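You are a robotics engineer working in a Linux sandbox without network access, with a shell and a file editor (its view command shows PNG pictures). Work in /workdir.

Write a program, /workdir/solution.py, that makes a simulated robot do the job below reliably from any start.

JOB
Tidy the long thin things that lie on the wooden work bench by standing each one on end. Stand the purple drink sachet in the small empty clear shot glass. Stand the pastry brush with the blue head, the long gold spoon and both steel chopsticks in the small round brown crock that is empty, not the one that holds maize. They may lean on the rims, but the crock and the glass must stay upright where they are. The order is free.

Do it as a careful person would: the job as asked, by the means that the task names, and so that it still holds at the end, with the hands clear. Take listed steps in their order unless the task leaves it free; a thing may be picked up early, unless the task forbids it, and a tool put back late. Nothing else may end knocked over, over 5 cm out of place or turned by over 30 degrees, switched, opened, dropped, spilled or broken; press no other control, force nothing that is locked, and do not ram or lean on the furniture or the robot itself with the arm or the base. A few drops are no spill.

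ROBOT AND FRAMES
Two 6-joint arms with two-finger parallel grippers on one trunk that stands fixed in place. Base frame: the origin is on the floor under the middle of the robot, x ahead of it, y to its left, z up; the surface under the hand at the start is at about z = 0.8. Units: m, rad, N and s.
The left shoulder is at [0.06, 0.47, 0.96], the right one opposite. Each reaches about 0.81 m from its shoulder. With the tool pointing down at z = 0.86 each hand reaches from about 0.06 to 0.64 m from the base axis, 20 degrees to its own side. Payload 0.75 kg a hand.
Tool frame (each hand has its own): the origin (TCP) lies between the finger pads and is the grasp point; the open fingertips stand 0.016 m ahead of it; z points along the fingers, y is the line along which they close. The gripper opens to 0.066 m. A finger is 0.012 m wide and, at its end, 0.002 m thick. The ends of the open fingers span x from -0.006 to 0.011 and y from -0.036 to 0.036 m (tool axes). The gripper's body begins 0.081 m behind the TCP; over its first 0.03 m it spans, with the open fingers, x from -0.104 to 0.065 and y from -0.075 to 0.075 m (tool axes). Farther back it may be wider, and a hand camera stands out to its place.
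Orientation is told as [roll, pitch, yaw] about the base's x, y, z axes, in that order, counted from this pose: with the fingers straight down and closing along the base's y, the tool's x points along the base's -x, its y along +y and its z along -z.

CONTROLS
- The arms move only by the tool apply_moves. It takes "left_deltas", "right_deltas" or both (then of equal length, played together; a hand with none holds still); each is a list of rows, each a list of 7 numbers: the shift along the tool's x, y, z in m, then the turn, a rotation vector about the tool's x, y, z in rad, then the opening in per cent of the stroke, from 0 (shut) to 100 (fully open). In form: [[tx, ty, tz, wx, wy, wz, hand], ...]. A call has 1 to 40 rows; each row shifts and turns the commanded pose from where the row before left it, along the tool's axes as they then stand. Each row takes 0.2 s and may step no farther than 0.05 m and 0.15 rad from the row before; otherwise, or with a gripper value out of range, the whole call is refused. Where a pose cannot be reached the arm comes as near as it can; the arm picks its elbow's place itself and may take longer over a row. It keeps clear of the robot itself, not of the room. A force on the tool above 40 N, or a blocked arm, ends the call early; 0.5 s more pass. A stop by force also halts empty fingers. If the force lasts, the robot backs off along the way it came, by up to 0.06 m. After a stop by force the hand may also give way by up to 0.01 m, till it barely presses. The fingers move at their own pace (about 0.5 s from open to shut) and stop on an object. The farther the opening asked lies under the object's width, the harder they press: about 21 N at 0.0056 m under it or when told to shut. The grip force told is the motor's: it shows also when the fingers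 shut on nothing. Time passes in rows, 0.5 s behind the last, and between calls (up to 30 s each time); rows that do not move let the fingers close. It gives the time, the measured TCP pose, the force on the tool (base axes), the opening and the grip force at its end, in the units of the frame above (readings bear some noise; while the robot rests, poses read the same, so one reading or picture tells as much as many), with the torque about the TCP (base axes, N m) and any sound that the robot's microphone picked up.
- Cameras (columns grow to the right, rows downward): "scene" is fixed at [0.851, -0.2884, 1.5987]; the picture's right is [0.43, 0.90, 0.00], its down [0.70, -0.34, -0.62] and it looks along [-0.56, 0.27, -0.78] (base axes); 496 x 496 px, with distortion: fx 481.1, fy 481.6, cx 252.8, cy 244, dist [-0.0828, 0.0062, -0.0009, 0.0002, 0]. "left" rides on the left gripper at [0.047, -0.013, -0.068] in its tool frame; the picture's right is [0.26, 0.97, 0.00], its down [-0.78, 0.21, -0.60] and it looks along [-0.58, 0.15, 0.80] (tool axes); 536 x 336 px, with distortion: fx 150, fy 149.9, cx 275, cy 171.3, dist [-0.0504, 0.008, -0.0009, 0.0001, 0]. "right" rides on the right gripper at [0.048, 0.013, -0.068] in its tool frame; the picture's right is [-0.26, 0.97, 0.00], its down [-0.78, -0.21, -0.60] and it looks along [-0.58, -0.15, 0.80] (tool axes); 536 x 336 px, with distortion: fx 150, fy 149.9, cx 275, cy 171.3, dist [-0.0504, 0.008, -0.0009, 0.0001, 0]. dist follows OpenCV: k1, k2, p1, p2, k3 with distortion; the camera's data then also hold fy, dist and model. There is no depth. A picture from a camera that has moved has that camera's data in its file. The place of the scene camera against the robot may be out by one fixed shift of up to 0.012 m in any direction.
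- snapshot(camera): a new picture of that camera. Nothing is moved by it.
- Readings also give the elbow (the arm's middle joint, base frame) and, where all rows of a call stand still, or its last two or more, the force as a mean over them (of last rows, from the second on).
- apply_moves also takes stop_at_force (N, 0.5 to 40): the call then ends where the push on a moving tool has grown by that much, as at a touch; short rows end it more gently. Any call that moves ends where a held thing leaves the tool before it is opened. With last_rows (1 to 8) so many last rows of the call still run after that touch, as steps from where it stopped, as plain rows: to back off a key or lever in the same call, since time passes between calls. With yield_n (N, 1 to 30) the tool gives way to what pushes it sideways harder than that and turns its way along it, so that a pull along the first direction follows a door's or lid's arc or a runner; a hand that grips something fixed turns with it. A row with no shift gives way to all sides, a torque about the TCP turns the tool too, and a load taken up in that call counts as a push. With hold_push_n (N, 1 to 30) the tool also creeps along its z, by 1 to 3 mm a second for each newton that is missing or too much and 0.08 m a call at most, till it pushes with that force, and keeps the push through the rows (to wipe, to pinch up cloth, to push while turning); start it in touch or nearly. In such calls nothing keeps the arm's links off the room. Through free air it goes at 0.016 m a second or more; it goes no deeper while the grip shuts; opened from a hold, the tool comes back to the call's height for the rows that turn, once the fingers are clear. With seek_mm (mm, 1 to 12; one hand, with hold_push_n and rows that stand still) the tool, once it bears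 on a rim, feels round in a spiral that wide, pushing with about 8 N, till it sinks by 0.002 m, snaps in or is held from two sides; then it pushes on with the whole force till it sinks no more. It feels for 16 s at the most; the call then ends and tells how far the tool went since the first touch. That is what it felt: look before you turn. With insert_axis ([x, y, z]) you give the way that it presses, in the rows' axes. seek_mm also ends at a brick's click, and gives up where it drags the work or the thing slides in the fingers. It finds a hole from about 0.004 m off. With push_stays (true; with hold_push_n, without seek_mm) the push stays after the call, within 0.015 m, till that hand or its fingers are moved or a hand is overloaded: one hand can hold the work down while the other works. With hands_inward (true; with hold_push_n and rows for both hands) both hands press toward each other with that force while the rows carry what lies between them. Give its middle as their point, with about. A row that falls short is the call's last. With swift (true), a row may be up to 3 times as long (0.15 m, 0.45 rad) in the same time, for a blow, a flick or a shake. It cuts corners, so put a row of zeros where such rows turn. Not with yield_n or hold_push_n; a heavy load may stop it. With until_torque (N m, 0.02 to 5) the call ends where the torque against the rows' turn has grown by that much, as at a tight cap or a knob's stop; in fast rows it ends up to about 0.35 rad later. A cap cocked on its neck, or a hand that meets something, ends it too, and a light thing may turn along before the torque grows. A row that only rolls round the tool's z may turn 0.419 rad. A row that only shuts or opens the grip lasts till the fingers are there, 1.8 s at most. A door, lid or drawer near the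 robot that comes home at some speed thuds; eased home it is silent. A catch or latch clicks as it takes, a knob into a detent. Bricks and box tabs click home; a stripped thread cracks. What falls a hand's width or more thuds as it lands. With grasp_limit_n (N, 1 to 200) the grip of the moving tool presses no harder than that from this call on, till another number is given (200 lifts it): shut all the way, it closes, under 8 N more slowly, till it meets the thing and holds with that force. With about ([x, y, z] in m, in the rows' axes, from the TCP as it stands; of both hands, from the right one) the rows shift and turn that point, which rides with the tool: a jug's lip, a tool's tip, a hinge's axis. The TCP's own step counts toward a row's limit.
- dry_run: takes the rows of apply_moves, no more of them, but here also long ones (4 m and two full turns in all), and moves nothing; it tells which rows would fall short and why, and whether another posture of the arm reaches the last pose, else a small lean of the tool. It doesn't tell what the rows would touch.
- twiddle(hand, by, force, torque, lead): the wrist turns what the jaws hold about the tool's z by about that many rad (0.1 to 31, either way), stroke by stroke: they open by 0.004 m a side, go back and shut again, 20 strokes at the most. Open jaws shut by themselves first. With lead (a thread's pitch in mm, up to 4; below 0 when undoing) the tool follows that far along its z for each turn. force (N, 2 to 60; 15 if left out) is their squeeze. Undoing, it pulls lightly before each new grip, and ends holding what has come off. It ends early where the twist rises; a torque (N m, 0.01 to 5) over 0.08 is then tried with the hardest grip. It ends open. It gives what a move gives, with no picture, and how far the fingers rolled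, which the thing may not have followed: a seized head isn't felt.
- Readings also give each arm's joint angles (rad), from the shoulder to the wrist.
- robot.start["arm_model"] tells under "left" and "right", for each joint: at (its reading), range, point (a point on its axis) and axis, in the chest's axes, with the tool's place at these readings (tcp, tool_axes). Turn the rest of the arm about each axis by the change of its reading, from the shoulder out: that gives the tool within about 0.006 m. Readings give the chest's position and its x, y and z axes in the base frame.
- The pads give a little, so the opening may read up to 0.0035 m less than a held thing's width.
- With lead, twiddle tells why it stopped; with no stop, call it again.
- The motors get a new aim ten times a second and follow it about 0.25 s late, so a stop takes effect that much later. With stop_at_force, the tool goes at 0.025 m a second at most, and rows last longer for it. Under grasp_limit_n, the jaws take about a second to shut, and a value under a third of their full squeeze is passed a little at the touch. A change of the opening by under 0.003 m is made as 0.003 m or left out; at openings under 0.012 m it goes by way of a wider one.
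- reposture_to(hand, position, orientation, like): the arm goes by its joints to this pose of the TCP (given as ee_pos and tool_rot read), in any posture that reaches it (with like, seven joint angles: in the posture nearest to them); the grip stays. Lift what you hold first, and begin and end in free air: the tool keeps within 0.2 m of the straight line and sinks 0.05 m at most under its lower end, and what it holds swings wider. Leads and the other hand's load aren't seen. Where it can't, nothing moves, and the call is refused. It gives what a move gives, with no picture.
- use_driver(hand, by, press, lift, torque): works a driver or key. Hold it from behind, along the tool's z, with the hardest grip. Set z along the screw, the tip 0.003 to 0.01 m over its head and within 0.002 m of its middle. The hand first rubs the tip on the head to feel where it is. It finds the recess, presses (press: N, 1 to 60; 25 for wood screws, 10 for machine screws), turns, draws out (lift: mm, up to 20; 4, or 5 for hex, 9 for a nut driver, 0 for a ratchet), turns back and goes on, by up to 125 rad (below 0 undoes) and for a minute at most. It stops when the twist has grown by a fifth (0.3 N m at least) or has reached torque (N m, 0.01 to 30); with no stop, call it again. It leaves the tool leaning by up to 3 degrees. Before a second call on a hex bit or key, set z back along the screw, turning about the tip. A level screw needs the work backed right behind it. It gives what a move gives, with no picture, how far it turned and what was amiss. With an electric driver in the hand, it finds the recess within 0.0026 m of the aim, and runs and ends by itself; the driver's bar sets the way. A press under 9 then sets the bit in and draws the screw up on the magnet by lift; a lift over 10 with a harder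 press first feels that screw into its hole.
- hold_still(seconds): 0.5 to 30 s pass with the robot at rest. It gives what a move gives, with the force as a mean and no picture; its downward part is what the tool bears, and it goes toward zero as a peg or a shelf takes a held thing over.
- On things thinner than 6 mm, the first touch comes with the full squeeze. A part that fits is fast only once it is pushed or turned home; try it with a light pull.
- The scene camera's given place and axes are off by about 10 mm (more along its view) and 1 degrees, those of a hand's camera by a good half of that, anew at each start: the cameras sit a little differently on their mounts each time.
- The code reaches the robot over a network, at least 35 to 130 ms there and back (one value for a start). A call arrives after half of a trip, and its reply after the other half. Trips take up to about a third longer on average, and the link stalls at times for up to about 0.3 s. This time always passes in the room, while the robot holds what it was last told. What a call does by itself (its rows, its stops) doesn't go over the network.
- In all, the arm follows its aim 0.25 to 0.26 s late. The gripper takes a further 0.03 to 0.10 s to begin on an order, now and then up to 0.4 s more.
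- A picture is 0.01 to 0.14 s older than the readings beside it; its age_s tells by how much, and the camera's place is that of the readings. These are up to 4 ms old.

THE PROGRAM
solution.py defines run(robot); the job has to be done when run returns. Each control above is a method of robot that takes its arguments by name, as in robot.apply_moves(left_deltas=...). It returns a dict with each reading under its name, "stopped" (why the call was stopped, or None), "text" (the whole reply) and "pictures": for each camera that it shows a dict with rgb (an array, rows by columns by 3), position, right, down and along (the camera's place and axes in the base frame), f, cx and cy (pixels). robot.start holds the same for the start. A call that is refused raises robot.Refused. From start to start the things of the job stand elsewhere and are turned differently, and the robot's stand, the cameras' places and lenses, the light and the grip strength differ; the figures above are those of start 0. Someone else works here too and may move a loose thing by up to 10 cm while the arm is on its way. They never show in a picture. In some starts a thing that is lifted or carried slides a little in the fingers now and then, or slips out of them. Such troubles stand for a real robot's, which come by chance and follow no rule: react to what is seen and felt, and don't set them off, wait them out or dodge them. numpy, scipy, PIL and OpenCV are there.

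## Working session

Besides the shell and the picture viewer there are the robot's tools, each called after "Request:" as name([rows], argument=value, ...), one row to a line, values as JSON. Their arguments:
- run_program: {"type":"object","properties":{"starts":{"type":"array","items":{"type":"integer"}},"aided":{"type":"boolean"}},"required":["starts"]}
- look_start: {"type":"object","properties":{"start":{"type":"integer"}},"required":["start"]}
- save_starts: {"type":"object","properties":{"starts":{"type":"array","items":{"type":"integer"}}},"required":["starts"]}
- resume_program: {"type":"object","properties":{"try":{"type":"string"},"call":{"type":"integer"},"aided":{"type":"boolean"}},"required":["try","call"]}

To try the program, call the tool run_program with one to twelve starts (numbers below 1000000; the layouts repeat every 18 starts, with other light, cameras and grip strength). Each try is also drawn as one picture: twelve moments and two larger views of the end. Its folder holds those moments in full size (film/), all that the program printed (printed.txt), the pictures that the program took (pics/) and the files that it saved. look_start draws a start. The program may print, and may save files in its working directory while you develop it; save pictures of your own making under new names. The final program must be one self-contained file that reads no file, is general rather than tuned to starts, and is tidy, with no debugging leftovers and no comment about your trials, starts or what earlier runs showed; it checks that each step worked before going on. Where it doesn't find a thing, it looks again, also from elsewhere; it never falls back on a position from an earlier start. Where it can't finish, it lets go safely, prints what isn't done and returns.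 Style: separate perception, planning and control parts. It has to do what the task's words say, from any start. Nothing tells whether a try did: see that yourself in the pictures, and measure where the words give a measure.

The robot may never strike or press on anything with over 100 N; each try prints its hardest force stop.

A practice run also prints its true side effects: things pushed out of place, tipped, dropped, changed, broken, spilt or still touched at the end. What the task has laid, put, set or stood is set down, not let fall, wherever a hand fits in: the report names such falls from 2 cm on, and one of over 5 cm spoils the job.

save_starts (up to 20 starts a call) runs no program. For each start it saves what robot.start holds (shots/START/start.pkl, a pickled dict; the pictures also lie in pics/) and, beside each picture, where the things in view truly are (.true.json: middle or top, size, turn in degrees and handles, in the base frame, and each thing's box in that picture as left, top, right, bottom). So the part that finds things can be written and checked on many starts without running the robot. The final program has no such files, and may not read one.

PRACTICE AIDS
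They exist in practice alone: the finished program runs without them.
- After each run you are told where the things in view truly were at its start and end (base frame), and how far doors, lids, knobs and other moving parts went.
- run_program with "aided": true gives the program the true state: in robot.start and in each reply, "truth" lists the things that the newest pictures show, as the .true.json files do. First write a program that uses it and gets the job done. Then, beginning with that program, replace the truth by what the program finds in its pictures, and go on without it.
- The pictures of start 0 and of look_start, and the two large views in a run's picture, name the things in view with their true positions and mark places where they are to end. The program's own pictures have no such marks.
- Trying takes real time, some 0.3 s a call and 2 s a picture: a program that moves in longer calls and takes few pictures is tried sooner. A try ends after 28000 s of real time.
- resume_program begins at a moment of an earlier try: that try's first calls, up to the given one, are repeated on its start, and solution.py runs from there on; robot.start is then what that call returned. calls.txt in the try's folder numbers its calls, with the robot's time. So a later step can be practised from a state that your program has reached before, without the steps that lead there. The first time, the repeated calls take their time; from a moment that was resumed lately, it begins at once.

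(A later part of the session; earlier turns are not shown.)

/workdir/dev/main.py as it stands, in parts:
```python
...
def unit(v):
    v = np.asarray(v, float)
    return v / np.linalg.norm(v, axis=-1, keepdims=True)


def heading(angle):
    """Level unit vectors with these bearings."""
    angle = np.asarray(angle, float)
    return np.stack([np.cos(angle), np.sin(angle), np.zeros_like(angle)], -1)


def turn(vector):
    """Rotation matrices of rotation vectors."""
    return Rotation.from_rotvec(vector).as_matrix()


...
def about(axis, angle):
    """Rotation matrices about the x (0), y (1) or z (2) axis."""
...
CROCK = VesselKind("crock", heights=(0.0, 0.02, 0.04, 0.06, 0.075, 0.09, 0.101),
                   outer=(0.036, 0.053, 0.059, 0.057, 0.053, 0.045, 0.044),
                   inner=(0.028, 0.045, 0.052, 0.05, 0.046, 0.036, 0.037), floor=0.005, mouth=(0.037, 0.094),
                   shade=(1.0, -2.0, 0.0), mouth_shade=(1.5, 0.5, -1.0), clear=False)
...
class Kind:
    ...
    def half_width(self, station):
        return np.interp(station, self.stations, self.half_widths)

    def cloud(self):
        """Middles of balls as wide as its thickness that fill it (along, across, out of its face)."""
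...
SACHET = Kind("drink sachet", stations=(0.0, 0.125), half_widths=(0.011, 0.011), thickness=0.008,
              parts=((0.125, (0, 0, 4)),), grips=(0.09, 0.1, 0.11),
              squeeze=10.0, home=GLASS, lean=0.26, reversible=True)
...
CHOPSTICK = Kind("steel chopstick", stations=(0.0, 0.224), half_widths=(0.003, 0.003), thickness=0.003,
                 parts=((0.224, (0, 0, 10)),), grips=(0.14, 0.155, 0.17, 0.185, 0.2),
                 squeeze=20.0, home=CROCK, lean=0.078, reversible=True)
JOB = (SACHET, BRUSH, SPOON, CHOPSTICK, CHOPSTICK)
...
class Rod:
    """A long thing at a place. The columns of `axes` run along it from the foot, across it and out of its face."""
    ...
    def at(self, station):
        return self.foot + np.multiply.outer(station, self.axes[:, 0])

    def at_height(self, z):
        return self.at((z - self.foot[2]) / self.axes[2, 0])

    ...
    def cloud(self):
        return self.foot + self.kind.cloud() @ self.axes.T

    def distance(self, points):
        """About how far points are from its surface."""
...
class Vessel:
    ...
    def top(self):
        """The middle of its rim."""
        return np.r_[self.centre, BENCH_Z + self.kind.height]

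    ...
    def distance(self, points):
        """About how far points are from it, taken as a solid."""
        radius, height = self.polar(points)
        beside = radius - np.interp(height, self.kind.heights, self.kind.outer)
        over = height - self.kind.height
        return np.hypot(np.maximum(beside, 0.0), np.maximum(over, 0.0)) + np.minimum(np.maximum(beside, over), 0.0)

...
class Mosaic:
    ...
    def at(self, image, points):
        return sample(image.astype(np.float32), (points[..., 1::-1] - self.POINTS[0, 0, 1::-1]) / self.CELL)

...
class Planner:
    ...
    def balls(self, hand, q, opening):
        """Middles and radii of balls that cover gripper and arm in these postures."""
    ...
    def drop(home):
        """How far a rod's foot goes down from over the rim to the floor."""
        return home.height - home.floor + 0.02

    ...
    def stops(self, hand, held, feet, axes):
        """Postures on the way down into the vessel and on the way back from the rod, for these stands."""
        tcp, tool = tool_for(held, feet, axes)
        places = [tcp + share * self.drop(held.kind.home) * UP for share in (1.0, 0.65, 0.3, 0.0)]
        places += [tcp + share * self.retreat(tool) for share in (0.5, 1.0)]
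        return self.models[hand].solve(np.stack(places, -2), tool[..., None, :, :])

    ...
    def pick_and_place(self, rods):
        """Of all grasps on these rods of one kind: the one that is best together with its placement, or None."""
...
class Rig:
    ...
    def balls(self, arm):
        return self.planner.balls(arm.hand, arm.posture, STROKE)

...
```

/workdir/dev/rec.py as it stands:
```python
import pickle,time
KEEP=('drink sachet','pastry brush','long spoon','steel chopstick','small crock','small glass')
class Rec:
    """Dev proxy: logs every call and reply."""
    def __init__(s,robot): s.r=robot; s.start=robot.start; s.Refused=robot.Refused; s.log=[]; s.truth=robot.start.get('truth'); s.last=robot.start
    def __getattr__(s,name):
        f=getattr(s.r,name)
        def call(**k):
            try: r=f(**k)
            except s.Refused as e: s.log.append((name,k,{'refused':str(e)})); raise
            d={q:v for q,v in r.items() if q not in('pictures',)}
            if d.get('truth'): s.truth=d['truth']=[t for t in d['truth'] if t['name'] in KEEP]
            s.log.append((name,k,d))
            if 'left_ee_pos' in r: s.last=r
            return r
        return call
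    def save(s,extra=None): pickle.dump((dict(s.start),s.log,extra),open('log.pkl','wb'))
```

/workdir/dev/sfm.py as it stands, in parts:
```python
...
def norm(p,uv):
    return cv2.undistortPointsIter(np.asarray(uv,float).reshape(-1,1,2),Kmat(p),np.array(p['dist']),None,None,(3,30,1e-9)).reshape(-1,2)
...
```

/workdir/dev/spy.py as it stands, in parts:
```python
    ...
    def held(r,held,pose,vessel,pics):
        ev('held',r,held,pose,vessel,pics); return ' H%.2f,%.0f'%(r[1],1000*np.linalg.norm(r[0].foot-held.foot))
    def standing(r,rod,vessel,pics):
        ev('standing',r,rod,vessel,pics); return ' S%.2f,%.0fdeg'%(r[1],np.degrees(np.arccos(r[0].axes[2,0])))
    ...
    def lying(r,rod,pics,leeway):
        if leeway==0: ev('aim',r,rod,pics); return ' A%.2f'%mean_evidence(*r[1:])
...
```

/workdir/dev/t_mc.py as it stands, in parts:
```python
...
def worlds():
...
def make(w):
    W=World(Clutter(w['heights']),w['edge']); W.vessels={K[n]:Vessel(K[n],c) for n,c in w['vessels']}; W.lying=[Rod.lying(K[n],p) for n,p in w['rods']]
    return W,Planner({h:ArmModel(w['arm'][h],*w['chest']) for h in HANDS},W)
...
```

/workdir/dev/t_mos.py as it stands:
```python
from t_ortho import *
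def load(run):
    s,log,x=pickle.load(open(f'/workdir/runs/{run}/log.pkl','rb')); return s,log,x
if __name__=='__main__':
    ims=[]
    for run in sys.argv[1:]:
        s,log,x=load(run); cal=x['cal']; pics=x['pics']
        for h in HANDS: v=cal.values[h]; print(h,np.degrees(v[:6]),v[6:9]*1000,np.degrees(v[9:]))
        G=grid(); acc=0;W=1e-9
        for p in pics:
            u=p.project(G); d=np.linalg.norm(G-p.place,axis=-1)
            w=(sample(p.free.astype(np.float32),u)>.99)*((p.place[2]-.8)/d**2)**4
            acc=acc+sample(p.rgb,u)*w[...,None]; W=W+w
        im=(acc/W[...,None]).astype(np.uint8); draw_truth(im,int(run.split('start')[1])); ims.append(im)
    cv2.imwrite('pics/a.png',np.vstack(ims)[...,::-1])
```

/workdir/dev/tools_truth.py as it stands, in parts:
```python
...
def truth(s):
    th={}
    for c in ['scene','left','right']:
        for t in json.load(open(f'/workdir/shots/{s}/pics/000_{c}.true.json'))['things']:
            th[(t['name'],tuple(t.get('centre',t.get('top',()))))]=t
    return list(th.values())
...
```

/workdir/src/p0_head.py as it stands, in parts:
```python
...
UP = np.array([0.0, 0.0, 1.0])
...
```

```bash
cd /workdir; cat src/p4_see.py
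```

```text
# ----------------------------------------------------------------------------------------------------------------
# Perception: finding the things in the pictures
# ----------------------------------------------------------------------------------------------------------------

def soft(value, half):
    """Rises from zero to one, and is a half where the value is `half`. Keeps the sign."""
    return value * np.abs(value) / (value * value + half * half)


def benchlike(tones, slack=1.0):
    """Near one for the tones of the bare bench, and zero for others or for NaN."""
    return np.nan_to_num(1 / (1 + (((tones / np.float32([0.35, 0.25, 0.3])) ** 2).sum(-1) / slack ** 2) ** 3))


def vessel_outline(kind, centres, picture):
    """For vessels at these centres: points on their outlines, the ways out from these, and the share of each."""
    heights, radii = np.array(kind.heights), np.array(kind.outer)
    base = np.c_[centres, np.full(len(centres), BENCH_Z)]
    back = picture.place - base - UP * kind.height / 2
    across = unit(np.cross(UP, back))
    angles = np.linspace(0, 2 * np.pi, 21)[:, None]
    outward = np.cos(angles) * across[:, None] + np.sin(angles) * np.cross(unit(back), across)[:, None]
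    normals = outward + (back * radii.max() / (back ** 2).sum(1, keepdims=True))[:, None]
    level = np.linalg.norm(normals[..., :2], axis=-1, keepdims=True)
    ring = (level * radii + normals[..., 2:] * heights).argmax(-1)[..., None]
    corners = base[:, None] + radii[ring] * normals * [1, 1, 0] / level + heights[ring] * UP
    sides = np.diff(corners, axis=1)
    points = np.concatenate([corners[:, :-1] + share * sides for share in (0.25, 0.75)], 1)
    lengths = np.tile(np.linalg.norm(sides, axis=-1), 2)
    return points, np.tile(unit(outward[:, 1:] + outward[:, :-1]), (2, 1)), lengths / lengths.sum(1, keepdims=True)


def vessel_mouth(kind, centres, picture):
    """Like the outline, for the edge of the mouth. The ways point to its lighter side."""
    radius, height = kind.mouth
    outward = heading(np.linspace(0, 2 * np.pi, 20, endpoint=False))
    middles = np.c_[centres, np.full(len(centres), BENCH_Z + height)]
    back = picture.place - middles
    doubled = kind.clear * ((back * height / back[:, 2:]) @ outward.T > radius - kind.outer[0])
    return middles[:, None] + radius * outward, outward * (1 - 2 * doubled[..., None]), 1 / len(outward)


def either_side(picture, points, outward):
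    """The tones just inside these points and just outside them. NaN where they aren't shown."""
    pixels = picture.project(points)
    step = picture.project(points + 0.001 * outward) - pixels
    step *= 1.3 / np.maximum(np.linalg.norm(step, axis=-1, keepdims=True), 1e-6)
    return sample(picture.tones, pixels - step, np.nan), sample(picture.tones, pixels + step, np.nan)


def vessel_scores(kind, centres, pictures):
    """How much of a vessel's outline and mouth the pictures show at each centre, from 0 for none to 1 for all."""
    total, weight = np.zeros(len(centres)), np.full(len(centres), 1.0)
    for picture in pictures:
        distance = np.linalg.norm(np.c_[centres, np.full(len(centres), BENCH_Z)] - picture.place, axis=1)
        near = np.flatnonzero(distance < 0.45)
        for edge, shade in ((vessel_outline, kind.shade), (vessel_mouth, kind.mouth_shade)) if len(near) else ():
            points, outward, shares = edge(kind, centres[near], picture)
            inside, outside = either_side(picture, points, outward)
            step = (outside - inside) @ np.float32(shade)
            shown = np.isfinite(step) * shares * np.minimum(0.25 / distance[near, None], 1.0) ** 2
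            likely = benchlike(outside) * benchlike(inside, 1.7) if kind.clear else 1.0
            total[near] += (shown * likely * soft(np.nan_to_num(step), 1.0)).sum(1)
            weight[near] += shown.sum(1)
    return total / weight


def peaks(scores, size, count):
    """The indices of the highest local maxima of a map."""
    found = np.argwhere(scores == ndimage.maximum_filter(scores, size))
    return found[np.argsort(-scores[tuple(found.T)])[:count]]


def fit_vessel(vessel, pictures):
    """The vessel near this one that the pictures show best, and its score."""
    best, scores = search(lambda trials: vessel_scores(vessel.kind, trials, pictures), vessel.centre, 0.003, 5, 30)
    return Vessel(vessel.kind, best[0]), scores[0]


def vessel_candidates(kind, pictures, low, high):
    """Vessels that the pictures show between these corners, with their scores, the better first."""
    centres = level_grid(np.arange(low[0], high[0], 0.004), np.arange(low[1], high[1], 0.004), 0.0)[..., :2]
    scores = np.array([vessel_scores(kind, row, pictures) for row in centres])
    cells = peaks(scores, int(max(kind.outer) / 0.002), 8)
    found = [fit_vessel(Vessel(kind, centres[i, j]), pictures) for i, j in cells]
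    return sorted(found, key=lambda pair: -pair[1])


def tones_at(points, pictures):
    """The tones of these points in all the pictures that show them from near by."""
    near = [p for p in pictures if np.linalg.norm(p.place - points.mean(0)) < 0.43]
    tones = np.reshape([sample(p.tones, p.project(points), np.nan) for p in near], (-1, 3))
    return tones[np.isfinite(tones[:, 0])]


def holds_maize(vessel, pictures):
    """Whether the vessel's mouth looks light and yellow."""
    ring = vessel.kind.inner[-1] * heading(np.arange(0.0, 6.0, 0.5))
    tones = tones_at(vessel.top + np.concatenate([share * ring for share in (0.2, 0.45, 0.7)]), pictures)
    return np.sum((tones[:, 0] > -0.7) & (tones[:, 2] < -0.4)) > 0.3 * len(tones)


def is_clear(vessel, pictures):
    """Whether the bench shows through the vessel."""
    ring = vessel.top + 0.5 * vessel.kind.outer[-1] * heading(np.arange(6) * np.pi / 3)
    inside = np.concatenate([ring - share * vessel.kind.height * UP for share in (0.1, 0.4, 0.65, 0.9)])
    tones = tones_at(inside, pictures)
    return benchlike(tones, 1.2).sum() > 0.33 * len(tones)


def has_moved(vessel, picture):
    """Whether the picture shows the vessel much better elsewhere than in its place."""
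    elsewhere = vessel_candidates(vessel.kind, [picture], vessel.centre - 0.12, vessel.centre + 0.12)[0][1]
    return elsewhere > fit_vessel(vessel, [picture])[1] + 0.22


def cross_sections(rods, picture):
    """For a batch of rods: the tones inside, just outside and well outside both edges, at each mark."""
    kind, along = rods.kind, rods.axes[..., 0]
    points = rods.foot[:, None] + kind.marks[:, None] * along[:, None]
    side = unit(np.cross(along, rods.foot - picture.place))
    seen = np.abs(np.einsum("ni,nij->nj", side, rods.axes))
    half = np.hypot(seen[:, 1:2] * kind.half_width(kind.marks), seen[:, 2:] * kind.thickness / 2)
    pixels = picture.project(points)
    step = (picture.project(points + 0.001 * side[:, None]) - pixels) / 0.001
    scale = np.maximum(np.linalg.norm(step, axis=-1), 1e-6)
    edge = np.maximum(half * scale, 1.2)
    offsets = np.multiply.outer([-1, 1], np.add.outer([-1.2, 1.2, 3.6], edge) / scale).swapaxes(0, 1)
    return sample(picture.tones, pixels + offsets[..., None] * step, np.nan)


def edge_evidence(inside, outside, beyond, half):
    """From 0 to 1: how well both edges show, as a step of about `half` or more with calm surroundings."""
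    steps = soft(np.linalg.norm(inside - outside, axis=-1), half)
    unrest = soft(np.linalg.norm(outside - beyond, axis=-1), 2 * half)
    return np.sqrt((steps * (1 - 0.7 * unrest)).prod(0))


def lying_evidence(rods, pictures):
    """For a batch of lying rods: the evidence at each mark as a mean over the pictures, and how well it is shown."""
    kind, total, weight = rods.kind, 0.0, 0.0
    for picture in pictures:
        inside, outside, beyond = cross_sections(rods, picture)
        evidence = edge_evidence(inside, outside, beyond, 0.08)
        for part, tint in kind.split(kind.marks):
            if tint:
                evidence[:, part] *= np.clip(((inside - beyond)[:, :, part] @ tint).min(0), 0.0, 1.0)
        points = rods.foot[0] + kind.marks[:, None] * rods.axes[0, :, 0]
        shown = np.isfinite(evidence) * np.minimum(0.25 / np.linalg.norm(points - picture.place, axis=1), 1.0) ** 3
        total, weight = total + shown * np.nan_to_num(evidence), weight + shown
    return total / np.maximum(weight, 1e-6), weight / (weight + 0.2)


def fit_lying(rod, pictures, leeway):
    """The lying rod near this one, and about `leeway` along it, that the pictures show best.

    With it come the evidence at each of its marks and how well each is shown.
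    """
    kind = rod.kind
    line = rod.at(kind.marks)
    near = sorted(pictures, key=lambda p: -p.shows(line).mean() / np.linalg.norm(p.place - rod.middle) ** 3)[:6]

    def moved(changes):
        return Rod.lying(kind, rod.place + changes @ (rod.axes.T * [[1], [1], [2 / kind.length]]))

    def score(changes):
        evidence, shown = lying_evidence(moved(changes), near)
        return (shown * (evidence - 0.2)).mean(1)

    best = search(score, np.zeros(3), [leeway, 0.003, 0.003], 6, 80)[0]
    best = search(score, best, [leeway, 0.0003, 0.0003], 3, 50)[0][:1]
    evidence, shown = lying_evidence(moved(best), near)
    return moved(best[0]), evidence[0], shown[0]


def mean_evidence(evidence, shown):
    return (evidence * shown).sum() / (shown.sum() + 1)


def fit_newcomer(rod, centre, normal, ranges, pictures, counts):
    """Finds a rod that the second of two pictures from one place shows and the first doesn't. Gives the evidence too.

    It is this rod, turned about the normal through the centre and shifted sideways, both within the ranges.
    `counts` tells of points whether they can be expected to show.
    """
    sideways = unit(np.cross(normal, rod.axes[:, 0]))

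    def moved(changes):
        angle, shift = np.clip(changes, -np.array(ranges), ranges).T
        turns = turn(np.outer(angle, normal))
        return Rod(rod.kind, centre + np.outer(shift, sideways) + apply(turns, rod.foot - centre), turns @ rod.axes)

    def judge(changes):
        rods = moved(changes)
        before, after = (cross_sections(rods, picture) for picture in pictures)
        evidence = edge_evidence(*(after - before), 0.2)
        points = rods.foot[:, None] + rod.kind.marks[:, None] * rods.axes[:, None, :, 0]
        return np.nan_to_num(evidence), np.isfinite(evidence) & counts(points)

    def score(changes):
        evidence, shown = judge(changes)
        return (shown * (evidence - 0.3)).sum(1) - ((changes / ranges) ** 2).sum(1)

    grid = level_grid(np.arange(-ranges[0], ranges[0], 0.012), np.arange(-ranges[1], ranges[1], 0.001), 0.0)[..., :2]
    scores = np.array([score(row) for row in grid])
    best = search(score, grid[tuple(peaks(scores, 3, 6).T)], [0.008, 0.0006], 5, 80)[0][:1]
    found = moved(best)
    return Rod(rod.kind, found.foot[0], found.axes[0]), mean_evidence(*judge(best))


def fit_held(held, pose, vessel, pictures):
    """How a rod (tool frame) sits in the fingers, in which it may have turned, and the evidence for that."""
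    tips = pose[0] + pose[1] @ held.at((np.array([np.mean(TIP_X), 0.0, TIP_Z]) - held.foot) @ held.axes[:, 0])

    def counts(points):
        return (np.linalg.norm(points - tips, axis=-1) > 0.015) & (points[..., 2] > vessel.top[2])

    rod, evidence = fit_newcomer(held.placed(*pose), tips, pose[1][:, 1], (0.6, 0.008), pictures, counts)
    return rod.seen_from(*pose), evidence


def fit_standing(rod, vessel, pictures):
    """How a rod that was let go in this pose now stands out of the vessel's mouth, and the evidence for that."""
    centre = rod.at_height(vessel.top[2])
    sight = unit((centre - pictures[0].place) * [1, 1, 0])

    def counts(points):
        return (vessel.room(points) > -0.008).all(-1, keepdims=True) & (points[..., 2] > vessel.top[2])

    found, evidence = fit_newcomer(rod, centre, sight, (0.8, 1.5 * vessel.kind.inner[-1]), pictures, counts)
    return replace(found, foot=found.at_height(rod.foot[2])), evidence


class Mosaic:
    """The bench from straight above, blended from many pictures. Near, steep and unhidden views count most."""

    CELL = 0.002
    POINTS = level_grid(np.arange(0.2, 0.8, CELL), np.arange(-0.72, 0.72, CELL), BENCH_Z + 0.003)

    def __init__(self, pictures, edge=None):
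        self.pictures = pictures
        total, weight, views = 0.0, 1e-3, 0
        for picture in pictures:
            tones = sample(picture.tones, picture.project(self.POINTS), np.nan)
            fade = np.minimum(ndimage.distance_transform_edt(np.isfinite(tones[..., 0])) / 10, 1.0)
            tones = np.nan_to_num(tones)
            nearness = 0.25 * (picture.place[2] - BENCH_Z) / ((self.POINTS - picture.place) ** 2).sum(-1)
            share = fade * nearness ** 3 * np.exp(2 * np.minimum(tones[..., 0], 0.0))
            total, weight, views = total + share[..., None] * tones, weight + share, views + fade * (nearness > 0.3)
        self.tones = (total / weight[..., None]).astype(np.float32)
        self.bare = benchlike(self.tones, 1.5) * (weight > 0.002)
        self.well_seen = views > 2.5
        self.edge = self.front_edge() if edge is None else edge
        self.on_bench = self.POINTS[..., 0] > np.polyval(self.edge, self.POINTS[..., 1])

    def front_edge(self):
        """The line (x as a polynomial of y) where the floor ends and the bare bench begins."""
        steps = cv2.filter2D(benchlike(self.tones), -1, np.repeat([-1.0, 1.0], 12)[:, None] * np.ones(15))
        xs, ys = self.POINTS[steps[:125].argmax(0), 0, 0], self.POINTS[0, :, 1]
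        line = np.array([0.0, np.median(xs)])
        for slack in (0.03, 0.015, 0.008, 0.004):
            line = np.polyfit(ys, xs, 1, w=1 / (1 + ((xs - np.polyval(line, ys)) / slack) ** 2))
        return line

    def at(self, image, points):
        return sample(image.astype(np.float32), (points[..., 1::-1] - self.POINTS[0, 0, 1::-1]) / self.CELL)

    def proposals(self, kind, known, count):
        """Places where a lying rod's outline, tint and bare surroundings match best, and how bare the latter are."""
        unknown = ndimage.binary_erosion(self.on_bench, iterations=2)
        for thing in known:
            unknown &= thing.distance(self.POINTS) > 0.004
        slopes = np.gradient(self.tones, axis=(0, 1)) * unknown[..., None]
        local = (self.tones - cv2.blur(self.tones, (35, 35))) * unknown[..., None]
        bare = np.where(unknown, self.bare, 0.9)
        reach = self.CELL * round((kind.length / 2 + 0.03) / self.CELL)
        offsets = level_grid(*[np.arange(-reach, reach + 1e-6, self.CELL)] * 2, 0.0)

        def mean_over(image, weights):
            return cv2.filter2D(image.astype(np.float32), -1, weights / weights[weights > 0].sum())

        best = np.zeros((3,) + bare.shape)
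        for bearing in np.radians(np.arange(0, 180 if kind.reversible else 360, 2.5)):
            station = offsets @ heading(bearing) + kind.length / 2
            beside = np.abs(offsets @ heading(bearing + np.pi / 2)) - kind.half_width(station)
            past = np.abs(station - kind.length / 2) - kind.length / 2
            outline = np.exp(-(beside / self.CELL) ** 2) * (past < 0.03)
            shares = [(outline * part) / (outline * part).sum() for part, _ in kind.split(station)]
            across = np.linalg.norm(np.cos(bearing) * slopes[1] - np.sin(bearing) * slopes[0], axis=-1)
            along = np.linalg.norm(np.cos(bearing) * slopes[0] + np.sin(bearing) * slopes[1], axis=-1)
            match = mean_over(soft(across - along, 0.03).clip(0.0),
                              np.mean(shares, 0) - 0.3 * outline * (past > 0) / outline[past > 0].sum())
            for part, tint in kind.split(station):
                if tint:
                    match += 0.5 * mean_over(np.clip(local @ tint, -1.0, 1.0), part & (beside < 0))
            around = mean_over(bare, np.abs(np.maximum(beside, past) - 0.016) < 0.006)
            best = np.where(match * around > best[0], [match * around, np.full(bare.shape, bearing), around], best)
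        return [(Rod.lying(kind, np.r_[self.POINTS[i, j, :2], best[1, i, j]]), best[2, i, j])
                for i, j in peaks(best[0], 21, count)]

    def find_lying(self, kind, known):
        """The best rod of this kind that is none of the known things, and the evidence for the weaker of its parts."""
        found = [(None, 0.0)]
        for proposal, around in self.proposals(kind, known, 6):
            rod, evidence, shown = fit_lying(proposal, self.pictures, 0.012)
            if all(np.mean(thing.distance(rod.at(kind.marks)) < 0.003) < 0.4 for thing in known):
                weakest = min(mean_evidence(evidence[part], shown[part]) for part, _ in kind.split(kind.marks))
                found.append((rod, around * weakest))
        return max(found, key=lambda pair: pair[1])

    def clutter(self, known):
        """All else on the bench: whatever doesn't look bare, taken to be the taller the farther back it lies."""
        counted = (self.bare * self.on_bench + 1e-3).astype(np.float32)[..., None]
        blur = (15, 15, 0)
        shade = ndimage.gaussian_filter(self.tones * counted, blur) / ndimage.gaussian_filter(counted, blur)
        solid = self.on_bench & self.well_seen & (benchlike(self.tones - shade, 0.6) < 0.5)
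        for thing in known:
            solid &= thing.distance(self.POINTS + 0.02 * UP) > (0.04 if thing.kind == CROCK else 0.022)
        parts, _ = ndimage.label(ndimage.binary_opening(solid, np.ones((6, 6))))
        solid = (parts > 0) & (np.bincount(parts.ravel())[parts] * self.CELL ** 2 > 0.03 ** 2)
        solid |= self.on_bench & (np.abs(self.POINTS[..., :2]).max(-1) > 0.7)
        narrow = ndimage.distance_transform_edt(~solid) * self.CELL < 0.1
        depth = ndimage.distance_transform_edt(narrow) * self.CELL - 0.1
        heights = (depth > -0.008) * np.interp(depth, [0.04, 0.09], [BENCH_Z + 0.09, BENCH_Z + 0.2])
        return Clutter(self.at(heights, np.minimum(level_grid(Clutter.X, Clutter.Y, 0.0), self.POINTS[-2, -2])))
```

```bash
cd /workdir; cat dev/spy.py dev/t_mc.py dev/t_cr.py dev/sub.py; ls runs; ls /tmp/*.pkl
```

```text
"""Dev wrapper: runs main.run with logging of calls and of the perception's results."""
import main,pickle,time,traceback
from main import *
from rec import Rec
def run(robot):
    rb=Rec(robot); EV=[]; X=dict(ev=EV); t0=time.process_time()
    def spy(owner,name,show):
        f=getattr(owner,name)
        def g(*a,**k):
            r=f(*a,**k)
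            txt=show(r,*a,**k)
            if txt: print(txt,end='',flush=True)
            return r
        setattr(owner,name,g)
    def ev(name,*a): EV.append((name,len(rb.log),rb.truth)+a)
    def held(r,held,pose,vessel,pics):
        ev('held',r,held,pose,vessel,pics); return ' H%.2f,%.0f'%(r[1],1000*np.linalg.norm(r[0].foot-held.foot))
    def standing(r,rod,vessel,pics):
        ev('standing',r,rod,vessel,pics); return ' S%.2f,%.0fdeg'%(r[1],np.degrees(np.arccos(r[0].axes[2,0])))
    def found(r,m,kind,known):
        ev('found',r,m.pictures,kind,list(known)); return ' %s%.2f'%(kind.name.split()[-1][:2],r[1])
    def lying(r,rod,pics,leeway):
        if leeway==0: ev('aim',r,rod,pics); return ' A%.2f'%mean_evidence(*r[1:])
    def cands(r,kind,pics,lo,hi):
        if len(pics)>1: ev('vessel',r,pics); return ' %s%.2f/%.2f'%(kind.name[-5:-3],r[0][1],r[1][1] if len(r)>1 else 0)
    def init(r,h,rig,g,st):
        ev('plan',g,st); X['cal']=rig.calibration; X['clutter']=rig.world.clutter.heights
        return '\n[%d] %s %s%+d t%.0f s%.0f l%.0f b%.0f w%.0f'%(len(rb.log),g.rod.kind.name.split()[-1][:5],g.hand[0],-np.sign(g.held.axes[0,0]),np.degrees(np.arcsin(-g.held.axes[2,0])),1000*g.station,np.degrees(np.arccos(st.axes[2,0])),np.degrees(np.arctan2(st.axes[1,0],st.axes[0,0])),np.degrees(np.arccos(np.clip(-unit(st.axes[:2,2])@unit(st.axes[:2,0]),-1,1))))
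    spy(main,'fit_held',held); spy(main,'fit_standing',standing); spy(Mosaic,'find_lying',found); spy(main,'fit_lying',lying); spy(main,'vessel_candidates',cands); spy(Handling,'__init__',init)
    spy(Picking,'pick',lambda r,h:' g%.1f'%(1000*h.arm.gap)); spy(Rig,'calibrate',lambda r,rig,p:(X.update(pics=p),'cal %d'%r)[1])
    Picture.__getstate__=lambda p:{k:v for k,v in p.__dict__.items() if k!='tones'}
    def settle(r,arm,tcp,tool,speed,tol,point=np.zeros(3)):
        here,axes=arm.pose; m=(here+axes@point-tcp-tool@point); ev('settle',m,bool(np.any(point)))
        if np.linalg.norm(m*[1,1,.5])>.005: return ' miss%s'%np.round(1000*m)
    spy(Arm,'settle',settle)
    import json; opts=json.load(open('/workdir/dev/opts.json'))
    if opts.get('shift'):
        done=set(); take=Job.take_up; pin=Planner.pinches
        def take_up(job,rods):
            if rods[0].kind in done or rods[0].kind==CHOPSTICK: return take(job,rods)
            done.add(rods[0].kind); P=job.rig.planner
            def once(r): del P.pick_and_place
            P.pick_and_place=once; P.forced=True
            return take(job,rods)
        Job.take_up=take_up; rng=np.random.default_rng()
        def pinches(P,rod):
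            if not P.__dict__.pop('forced',0): return pin(P,rod)
            skew=rng.choice([.35,.7]); roll=rng.random()<.5; st=rng.uniform(0,rod.kind.length*.7) if rod.kind!=SPOON else .12
            return sorted([g for g in pin(P,rod) if bool(g.roll)==roll and abs(g.skew)==skew and abs(g.held.axes[2,0])>.3],key=lambda g:g.cost+100*abs(g.station-st))[:6]
        Planner.pinches=pinches
    spy(Planner,'shift',lambda r,P,rod:r and (ev('shift',r),'\n[%d] shift %s %+d t%.0f r%.1f k%.2f s%.0f %s'%(len(rb.log),rod.kind.name[-5:],-np.sign(r[0].held.axes[0,0]),np.degrees(np.arcsin(-r[0].held.axes[2,0])),r[0].roll,r[0].skew,1000*r[0].station,np.round(r[1][:2]*1000)))[1])
    try: main.run(rb)
    except Exception: traceback.print_exc()
    finally: print('cpu %.0f'%(time.process_time()-t0)); rb.save(X)
"""Monte Carlo: move each rod by 4..10 cm, see if a plan exists."""
from t_mos import *
import main,glob,os,time
from main import *
np.set_printoptions(precision=3,suppress=True,linewidth=170)
def worlds():
    if os.path.exists('/tmp/worlds.pkl'): return pickle.load(open('/tmp/worlds.pkl','rb'))
    out={}
    for d in sorted(glob.glob('/workdir/runs/01[124]*')):
        n=int(d.split('start')[1])%18
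        s,log,x=load(os.path.basename(d))
        f=[e for e in x['ev'] if e[0]=='found'][:5]
        known=f[4][6]+[f[4][3][0]]
        m=Mosaic(x['pics'])
        out[n]=dict(name=os.path.basename(d),arm=s['arm_model'],chest=(np.array(s['chest position']),np.array(s['chest axes'])),edge=m.edge,heights=m.clutter(known).heights,
                    vessels=[(t.kind.name,t.centre) for t in known if isinstance(t,Vessel)],rods=[(t.kind.name,t.place) for t in known if isinstance(t,Rod)])
    pickle.dump(out,open('/tmp/worlds.pkl','wb')); return out
K={k.name:k for k in (SACHET,BRUSH,SPOON,CHOPSTICK,CROCK,GLASS)}
def make(w):
    W=World(Clutter(w['heights']),w['edge']); W.vessels={K[n]:Vessel(K[n],c) for n,c in w['vessels']}; W.lying=[Rod.lying(K[n],p) for n,p in w['rods']]
    return W,Planner({h:ArmModel(w['arm'][h],*w['chest']) for h in HANDS},W)
def cases(w,W,rng,count):
    base=list(W.lying)
    for k,rod in enumerate(base):
        n=0
        for _ in range(200):
            if n>=count: break
            r=Rod.lying(rod.kind,rod.place+rng.uniform(.04,.1)*heading(rng.uniform(0,7)))
            c=r.cloud()
            if (c[:,0]-np.polyval(W.edge,c[:,1])).min()<0.0: continue
            if min(t.distance(c).min() for t in [*W.vessels.values(),*[b for b in base if b is not rod]])<0.008: continue
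            if W.clutter.distance(c-[0.012,0,0]).min()<=0: continue
            n+=1; W.lying=[r]+base[k+1:]
            yield k,r
    W.lying=base
if __name__=='__main__':
    rng=np.random.default_rng(1); bad=[]; tot=Counter()
    for n,w in sorted(worlds().items()):
        W,P=make(w)
        for k,r in cases(w,W,rng,int(sys.argv[1])):
            tot[r.kind.name]+=1
            if P.pick_and_place([r]) is None:
                g=len(list(P.grasps(r))); bad.append((n,k,r.place)); print(n,r.kind.name[-6:],r.place,'grasps',g,flush=True)
    print(tot,len(bad)); pickle.dump(bad,open('/tmp/bad.pkl','wb'))
"""True poses of the rods in the crock at each picture that shows a change; and the fits."""
from t_held import *
np.set_printoptions(precision=3,suppress=True,linewidth=170)
s,log,x=load(sys.argv[1]); a=int(sys.argv[2])
c=np.array([t for _,_,r in log for t in r.get('truth') or [] if t['name']=='small crock'][0]['centre'][:2])
L={'pastry brush':.206,'long spoon':.211,'steel chopstick':.224}
def axis(t):
    h=heading(np.radians(t['yaw'])); el=np.radians(t['tilt']); m=np.array(t['centre'])
    A=[sg*h*abs(np.cos(el))+UP*abs(np.sin(el)) for sg in(1,-1)]
    return max(A,key=lambda a:a[:2]@(m[:2]-c))
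def d(m,A,l):
    f=m-A*l/2; top=m+A*l/2
    return 'lean%2.0f b%4.0f foot(%3.0f,%3.0f,%3.0f) top(%4.0f,%4.0f)'%(np.degrees(np.arccos(A[2])),np.degrees(np.arctan2(A[1],A[0])),*(1000*(f[:2]-c)),1000*(f[2]-.8),*(1000*(top[:2]-c)))
evs={}
for e in x['ev']: evs.setdefault(e[1],[]).append(e)
seen=[]
for i,(n,k,r) in enumerate(log):
    for e in evs.get(i,[]) if i>=a else []:
        if e[0]=='plan': print(i,'PLAN',e[4].kind.name[-5:],e[3].hand,d(e[4].middle,e[4].axes[:,0],e[4].kind.length))
        if e[0]=='standing': print(i,'  final plan',d(e[4].middle,e[4].axes[:,0],e[4].kind.length),'FIT',d(e[3][0].middle,e[3][0].axes[:,0],e[4].kind.length),'cam',(e[6][0].place[:2]-c))
    for t in r.get('truth') or []:
        m=np.array(t.get('centre',[0,0,0]))
        if t['name'] in L and m[2]>.85 and np.linalg.norm(m[:2]-c)<.08 and not any(q==t['name'] and np.linalg.norm(m-p)<.004 for q,p in seen):
            seen.append((t['name'],m))
            if i>=a: print(i,'    true',t['name'][-5:],d(m,axis(t),L[t['name']]))
def sub(f,a,b,n=1):
    f='/workdir/'+f; s=open(f).read(); assert s.count(a)==n,(f,a,s.count(a)); open(f,'w').write(s.replace(a,b))
003_start0
004_start0
004_start21
005_start0
005_start6
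006_start0
006_start1
007_start0
008_start101
008_start102
008_start103
008_start104
008_start105
008_start106
009_start107
009_start108
009_start109
009_start110
009_start111
009_start112
009_start113
009_start114
010_start201
010_start202
010_start203
010_start204
010_start205
010_start206
011_start201
011_start204
011_start205
011_start206
011_start207
011_start208
011_start209
011_start210
012_start201
012_start211
012_start212
012_start213
012_start214
012_start215
012_start216
012_start217
012_start218
012_start220
013_start293
013_start294
013_start295
013_start296
013_start297
013_start298
013_start299
013_start300
013_start301
013_start302
014_start293
014_start302
015_start302
016_start293
016_start296
016_start297
016_start302
017_start293
017_start294
017_start298
017_start300
/tmp/bad.pkl
/tmp/gl.pkl
/tmp/worlds.pkl
```

```bash
cd /workdir/dev; echo '{}' > opts.json; for r in 016_start296 016_start297 016_start302 017_start293 017_start298 017_start300; do echo == $r; python t_cr.py $r 0 2>&1 | grep -E "stick|final" | tail -12 | cut -c1-150; done
```

```text
== 016_start296
192     true stick lean 4 b  92 foot(  1, 25, 18) top(   1,  41)
193     true stick lean 4 b  89 foot( -1, 23,  5) top(  -1,  39)
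196     true stick lean 9 b 110 foot( -1, 22,  5) top( -13,  54)
199   final plan lean 4 b  90 foot(  1, 25,  7) top(   1,  42) FIT lean10 b 109 foot(  4, 21,  7) top(  -9,  58) cam [-0.153 -0.071]
199 PLAN stick right lean 4 b 180 foot(-24, -1,  7) top( -41,  -1)
212     true stick lean 5 b-175 foot(-25, -0,127) top( -45,  -2)
215     true stick lean 5 b-173 foot(-23,  0, 79) top( -43,  -2)
216     true stick lean 5 b-173 foot(-22,  0, 21) top( -42,  -2)
218     true stick lean 4 b-179 foot(-25, -1,  7) top( -41,  -1)
222     true stick lean25 b-165 foot(  6,  5,  5) top( -86, -19)
225   final plan lean 4 b 180 foot(-24, -1,  7) top( -41,  -1) FIT lean23 b-170 foot(  1,  5,  7) top( -83, -10) cam [-0.071 +0.179]
225     true stick lean23 b-138 foot(  3,  4,  5) top( -63, -54)
== 016_start297
194     true stick lean 5 b-113 foot(-14,-20, 19) top( -22, -38)
195     true stick lean 5 b-115 foot(-11,-20,  8) top( -19, -38)
198     true stick lean 8 b -97 foot(-10,-19,  5) top( -14, -49)
201   final plan lean 4 b-120 foot(-10,-22,  7) top( -19, -37) FIT lean 8 b-116 foot( -9,-19,  7) top( -22, -46) cam [-0.18  +0.032]
201 PLAN stick left lean 4 b 165 foot(-22,  7,  7) top( -39,  11)
213     true stick lean 4 b 167 foot(-24,  9,119) top( -40,  13)
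215     true stick lean 4 b 163 foot(-25,  9, 74) top( -39,  13)
216     true stick lean 4 b 167 foot(-24,  9, 17) top( -40,  13)
217     true stick lean 4 b 168 foot(-23,  8,  5) top( -39,  12)
220     true stick lean 7 b-166 foot(-23,  8,  5) top( -49,   2)
221     true stick lean 9 b-154 foot(-23,  8,  5) top( -55,  -8)
223   final plan lean 4 b 165 foot(-22,  7,  7) top( -39,  11) FIT lean11 b-171 foot(-18,  9,  7) top( -59,   2) cam [+0.049 -0.162]
== 016_start302
215     true stick lean 4 b  80 foot(  6, 30, 79) top(   8,  46)
216     true stick lean 4 b  78 foot(  7, 28, 21) top(  11,  44)
217     true stick lean 4 b  78 foot(  8, 28,  9) top(  12,  44)
220     true stick lean 5 b  78 foot(  7, 27,  5) top(  11,  47)
223   final plan lean 4 b  75 foot(  2, 21,  7) top(   6,  38) FIT lean 5 b  74 foot(  5, 24,  7) top(  10,  41) cam [-0.11  +0.136]
223 PLAN stick left lean 4 b 120 foot(-17, 17,  7) top( -26,  32)
235     true stick lean 5 b 114 foot(-14, 22,126) top( -22,  40)
238     true stick lean 5 b 117 foot(-15, 20, 79) top( -23,  38)
239     true stick lean 4 b 122 foot(-14, 22, 20) top( -22,  36)
240     true stick lean 4 b 116 foot(-17, 22,  7) top( -23,  36)
243     true stick lean 6 b  96 foot(-17, 22,  5) top( -19,  46)
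246   final plan lean 4 b 120 foot(-17, 17,  7) top( -26,  32) FIT lean 9 b 120 foot( -7, -1,  7) top( -25,  30) cam [-0.164 -0.059]
== 017_start293
202     true stick lean35 b 172 foot( 30, -5,  5) top( -98,  13)
205   final plan lean 4 b 165 foot(-20,  9,  7) top( -37,  13) FIT lean40 b 154 foot( 38,-21,  7) top( -92,  42) cam [-0.119 -0.169]
205 PLAN stick right lean 4 b-150 foot(-18,-11,  7) top( -33, -20)
219     true stick lean 5 b-138 foot(-27, -7,128) top( -41, -21)
223     true stick lean 5 b-143 foot(-23,-10, 79) top( -39, -22)
224     true stick lean16 b-138 foot( -2, 18, 57) top( -48, -24)
224     true stick lean15 b 138 foot( 11, 15, -5) top( -33,  53)
225     true stick lean19 b-141 foot( 10, 23, 31) top( -46, -23)
228     true stick lean18 b-144 foot( 12, 16, 19) top( -44, -24)
228     true stick lean21 b 143 foot( 14,  7, -5) top( -50,  55)
231     true stick lean16 b-137 foot( -9,  7, -7) top( -55, -35)
234   final plan lean 4 b-150 foot(-18,-11,  7) top( -33, -20) FIT lean42 b-174 foot( 46, -7,  7) top(-102, -22) cam [-0.034 +0.19 ]
== 017_start298
186     true stick lean 4 b 138 foot(-18, 19,  7) top( -30,  29)
189     true stick lean 5 b 162 foot(-19, 19,  5) top( -37,  25)
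192   final plan lean 4 b 135 foot(-17, 16,  7) top( -30,  29) FIT lean 6 b 148 foot(-17, 16,  7) top( -37,  29) cam [-0.033 -0.153]
192 PLAN stick right lean 4 b  30 foot( 21, 11,  7) top(  37,  19)
203     true stick lean 3 b  19 foot( 22, 17,130) top(  34,  21)
204     true stick lean 3 b  22 foot( 28, 14,127) top(  38,  18)
205     true stick lean 4 b  27 foot( 22, 14,124) top(  36,  22)
207     true stick lean 4 b  26 foot( 24, 13, 74) top(  38,  19)
209     true stick lean 3 b  28 foot( 24, 14, 25) top(  34,  20)
210     true stick lean 3 b  27 foot( 24, 14,  9) top(  34,  20)
213     true stick lean 6 b  31 foot( 21, 13,  5) top(  41,  25)
216   final plan lean 4 b  30 foot( 21, 11,  7) top(  37,  19) FIT lean 7 b  43 foot( 21,  9,  7) top(  40,  27) cam [-0.136 +0.084]
== 017_start300
237     true stick lean 3 b  74 foot(  8, 24, 80) top(  12,  36)
239     true stick lean 3 b  74 foot(  6, 25, 23) top(  10,  37)
240     true stick lean 3 b  65 foot(  5, 25,  7) top(   9,  35)
243     true stick lean 5 b  79 foot(  4, 25,  5) top(   8,  45)
246   final plan lean 4 b  75 foot(  5, 28,  7) top(   9,  45) FIT lean 4 b  74 foot(  3, 33,  7) top(   8,  49) cam [-0.163 -0.012]
246 PLAN stick right lean 4 b -60 foot( 11,-18,  7) top(  19, -33)
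259     true stick lean 7 b -71 foot( 13,-14,115) top(  21, -40)
260     true stick lean 7 b -66 foot(  9,-15,111) top(  21, -39)
264     true stick lean 4 b -59 foot( 12,-24, 65) top(  20, -38)
265     true stick lean 4 b -56 foot( 10,-24,  7) top(  18, -36)
270     true stick lean 6 b -88 foot( 13,-21,  5) top(  13, -45)
273   final plan lean 4 b -60 foot( 11,-18,  7) top(  19, -33) FIT lean 7 b -77 foot( 11,-16,  7) top(  17, -43) cam [-0.168 +0.02 ]
```

```bash
cd /workdir/dev; for r in 016_start296 016_start297 016_start302 017_start293 017_start294 017_start298 017_start300; do echo == $r; python t_cr.py $r 0 2>&1 | grep -B1 -E "final" | grep -v '^--' | sed -n '3,6p' | cut -c1-150; done; grep -h "^\[" ../runs/01[67]*/printed.txt | grep -v shift | cut -c1-50 | awk '{print $2,$3,$4,$5,$6,$7,$8}' | sort | column -c 160
```

```text
== 016_start296
128     true brush lean10 b  17 foot( 13,  8,  6) top(  47,  18)
131   final plan lean 9 b  15 foot( 14,  3,  8) top(  46,  11) FIT lean11 b  16 foot( 16,  3,  8) top(  54,  15) cam [-0.043 +0.177]
172     true spoon lean15 b-101 foot( -2,-10,  4) top( -12, -64)
175   final plan lean12 b-105 foot( -1,-12,  8) top( -13, -54) FIT lean15 b-100 foot( -2,-11,  8) top( -11, -64) cam [-0.171 -0.064]
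== 016_start297
127     true brush lean 8 b  75 foot(  6, 15,  6) top(  14,  43)
133   final plan lean 9 b  75 foot(  6, 13,  8) top(  14,  45) FIT lean15 b  74 foot(  1, -0,  8) top(  16,  51) cam [-0.166 +0.084]
173     true spoon lean15 b -47 foot(  7, -9,  4) top(  45, -49)
176   final plan lean12 b -45 foot( 10, -8,  8) top(  41, -39) FIT lean15 b -40 foot(  9, -7,  8) top(  50, -42) cam [-0.039 -0.195]
== 016_start302
150     true brush lean 9 b  17 foot( 14,  4,  6) top(  44,  14)
157   final plan lean 9 b  15 foot(  8, -1,  8) top(  40,   7) FIT lean13 b  16 foot(  5, -2,  8) top(  50,  11) cam [-0.033 +0.163]
194     true spoon lean12 b 149 foot(-11,  7,  8) top( -49,  29)
200   final plan lean12 b 150 foot(-16,  2,  8) top( -54,  24) FIT lean13 b 150 foot(-14,  1,  8) top( -57,  25) cam [-0.112 -0.14 ]
== 017_start293
133     true brush lean13 b-105 foot( -4,-10,  7) top( -16, -54)
136   final plan lean 9 b-105 foot(  1,-11,  8) top(  -8, -43) FIT lean12 b-109 foot(  1,-10,  8) top( -12, -50) cam [-0.163 +0.075]
179     true spoon lean15 b  82 foot(  0,  9,  5) top(   8,  63)
182   final plan lean12 b  90 foot(  4, 14,  8) top(   4,  58) FIT lean13 b  92 foot(  4, 15,  8) top(   3,  63) cam [-0.166 -0.023]
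== 017_start294
146     true brush lean16 b  23 foot(  5,  1,  7) top(  57,  23)
149   final plan lean 9 b   0 foot(  5,  2,  9) top(  38,   2) FIT lean16 b  13 foot(  5,  3,  9) top(  62,  16) cam [-0.071 +0.167]
191     true spoon lean17 b 141 foot( -6,  1,  5) top( -54,  39)
194   final plan lean12 b 150 foot(-15,  6,  8) top( -53,  28) FIT lean16 b 157 foot( -8,  8,  8) top( -63,  31) cam [-0.045 -0.159]
== 017_start298
125     true brush lean12 b-149 foot(-11, -5,  6) top( -47, -27)
128   final plan lean 9 b-150 foot(-11, -8,  8) top( -40, -25) FIT lean12 b-155 foot( -8, -8,  8) top( -49, -26) cam [-0.058 +0.161]
166     true spoon lean15 b  70 foot(  4,  8,  5) top(  22,  60)
169   final plan lean12 b  75 foot(  4, 10,  8) top(  15,  53) FIT lean14 b  80 foot(  5,  7,  8) top(  14,  57) cam [-0.164 -0.026]
== 017_start300
169     true brush lean 9 b  14 foot( 16,  0,  6) top(  48,   8)
172   final plan lean 9 b  15 foot( 11,  7,  8) top(  43,  16) FIT lean10 b  13 foot( 13,  7,  8) top(  48,  15) cam [+0.039 +0.155]
216     true spoon lean16 b 151 foot( -7,  5,  6) top( -57,  33)
219   final plan lean12 b 150 foot(-13, 10,  8) top( -51,  32) FIT lean17 b 151 foot(-10,  8,  8) top( -64,  38) cam [-0.104 -0.132]bash: column: command not found
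```

```bash
cd /workdir/dev; cat > t_seq.py <<'EOF'
"""Offline: whole placing sequence with random true outcomes; true clearance of the hand."""
from t_mc import *
import multiprocessing as mp
def outcome(stand,V,rng):
    k=stand.kind; lean=np.arccos(stand.axes[2,0]); b=np.arctan2(stand.axes[1,0],stand.axes[0,0])
    rim=stand.at_height(V.top[2]); rb=np.arctan2(*(rim[:2]-V.centre)[::-1]); rr=np.linalg.norm(rim[:2]-V.centre)+.0015
    if k==CHOPSTICK:
        new=np.radians(rng.uniform(20,35) if rng.random()<.45 else rng.uniform(5,9)); db=np.radians(rng.normal()*22)
    else: new=lean+np.radians(rng.uniform(0,6)); db=np.radians(rng.normal()*7)
    rim=V.top+rr*heading(rb+db*.6)
    axes=turn(np.cross(UP,heading(b+db))*(new-lean))@about(2,db)@stand.axes
    r=Rod(k,rim,axes); return Rod(k,r.at_height(stand.foot[2]),axes)
def fitted(true,stand,V,cam):
    c=stand.at_height(V.top[2]); n=unit((c-cam)*[1,1,0])
    # plane of the fit: holds the stand's depth at each station
    P=true.at(np.array([.11,true.kind.length])); D=(stand.at(np.array([.11,true.kind.length]))-cam)@n
    Q=cam+(P-cam)*(D/((P-cam)@n))[:,None]; a=unit(Q[1]-Q[0])
    axes=turn(unit(np.cross(stand.axes[:,0],a))*np.arccos(a@stand.axes[:,0]))@stand.axes
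    r=Rod(true.kind,Q[0],axes); return Rod(true.kind,r.at_height(stand.foot[2]),axes)
def one(a):
    n,seed=a; w=worlds()[n]; W,P=make(w); rng=np.random.default_rng(seed*100+n); V=W.vessels[CROCK]; truth=[]; out=[]
    for kind in JOB:
        rods=[r for r in W.lying if r.kind==kind]
        plan=P.pick_and_place(rods)
        if plan is None: out.append((n,kind.name,None)); break
        g,pl=plan; st=pl.rod; W.lying.remove(min(rods,key=lambda r:np.linalg.norm(r.middle-g.rod.middle)))
        if kind==SACHET: W.standing.append(st); continue
        q=P.stops(g.hand,g.held,st.foot,st.axes); m,r=P.balls(g.hand,q,2*kind.half_width(.1)+P.RELEASE_GAP)
        clr=min([(t.distance(m)-r).min() for t in truth],default=1)
        pts=st.cloud()+np.linspace(0,P.drop(CROCK),9)[:,None,None]*UP
        rc=min([t.distance(pts).min()-kind.thickness/2 for t in truth if t.kind!=CHOPSTICK],default=1)
        out.append((n,kind.name,clr,rc,np.degrees(np.arcsin(-g.held.axes[2,0])),g.station,g.cost+pl.cost,np.degrees(np.arccos(st.axes[2,0]))))
        true=outcome(st,V,rng); truth.append(true)
        side=st.axes[:,1]*[1,1,0]; side=unit(side)*(1 if side[0]<0 else -1)
        cam=V.top+about(2,rng.normal()*.4)@side*.18+.08*UP
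        fit=fitted(true,st,V,cam)
        if hasattr(W,'note_standing'): W.note_standing(fit,st,cam)
        else:
            W.standing.append(fit)
            if fit.distance(st.at(kind.length))>.02: W.standing.append(st)
    return out
if __name__=='__main__':
    with mp.Pool(2) as p: R=[o for r in p.map(one,[(n,s) for n in sorted(worlds()) for s in range(int(sys.argv[1]))]) for o in r]
    print('no plan',[(r[0],r[1][-5:]) for r in R if r[2] is None])
    for k in ('pastry brush','long spoon','steel chopstick'):
        A=np.array([r[2:] for r in R if r[1]==k and r[2] is not None])
        print(k[-5:],len(A),'hand<0: %d <8mm: %d | rod<0: %d <4mm: %d'%((A[:,0]<0).sum(),(A[:,0]<.008).sum(),(A[:,1]<0).sum(),(A[:,1]<.004).sum()),'tilt',sorted(Counter(np.round(A[:,2]).astype(int).tolist()).items()),'st',sorted(Counter(np.round(1000*A[:,3]).astype(int).tolist()).items()),'cost %.2f max %.2f'%(A[:,4].mean(),A[:,4].max()),'lean %.1f'%A[:,5].mean())
EOF
export OMP_NUM_THREADS=1; time python t_seq.py 8
```

```text
no plan []
brush 144 hand<0: 0 <8mm: 0 | rod<0: 0 <4mm: 0 tilt [(-15, 32), (0, 24), (10, 48), (20, 40)] st [(140, 72), (155, 56), (185, 16)] cost 0.59 max 1.87 lean 9.2
spoon 144 hand<0: 0 <8mm: 0 | rod<0: 9 <4mm: 39 tilt [(0, 57), (10, 48), (20, 39)] st [(140, 72), (155, 13), (170, 35), (185, 24)] cost 0.80 max 1.47 lean 12.0
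stick 288 hand<0: 1 <8mm: 3 | rod<0: 9 <4mm: 107 tilt [(-15, 7), (0, 144), (10, 114), (20, 11), (30, 6), (40, 6)] st [(140, 114), (155, 53), (170, 27), (185, 22), (200, 72)] cost 0.91 max 3.89 lean 4.5
real	2m30.090s
user	4m31.496s
sys	0m5.768s
```

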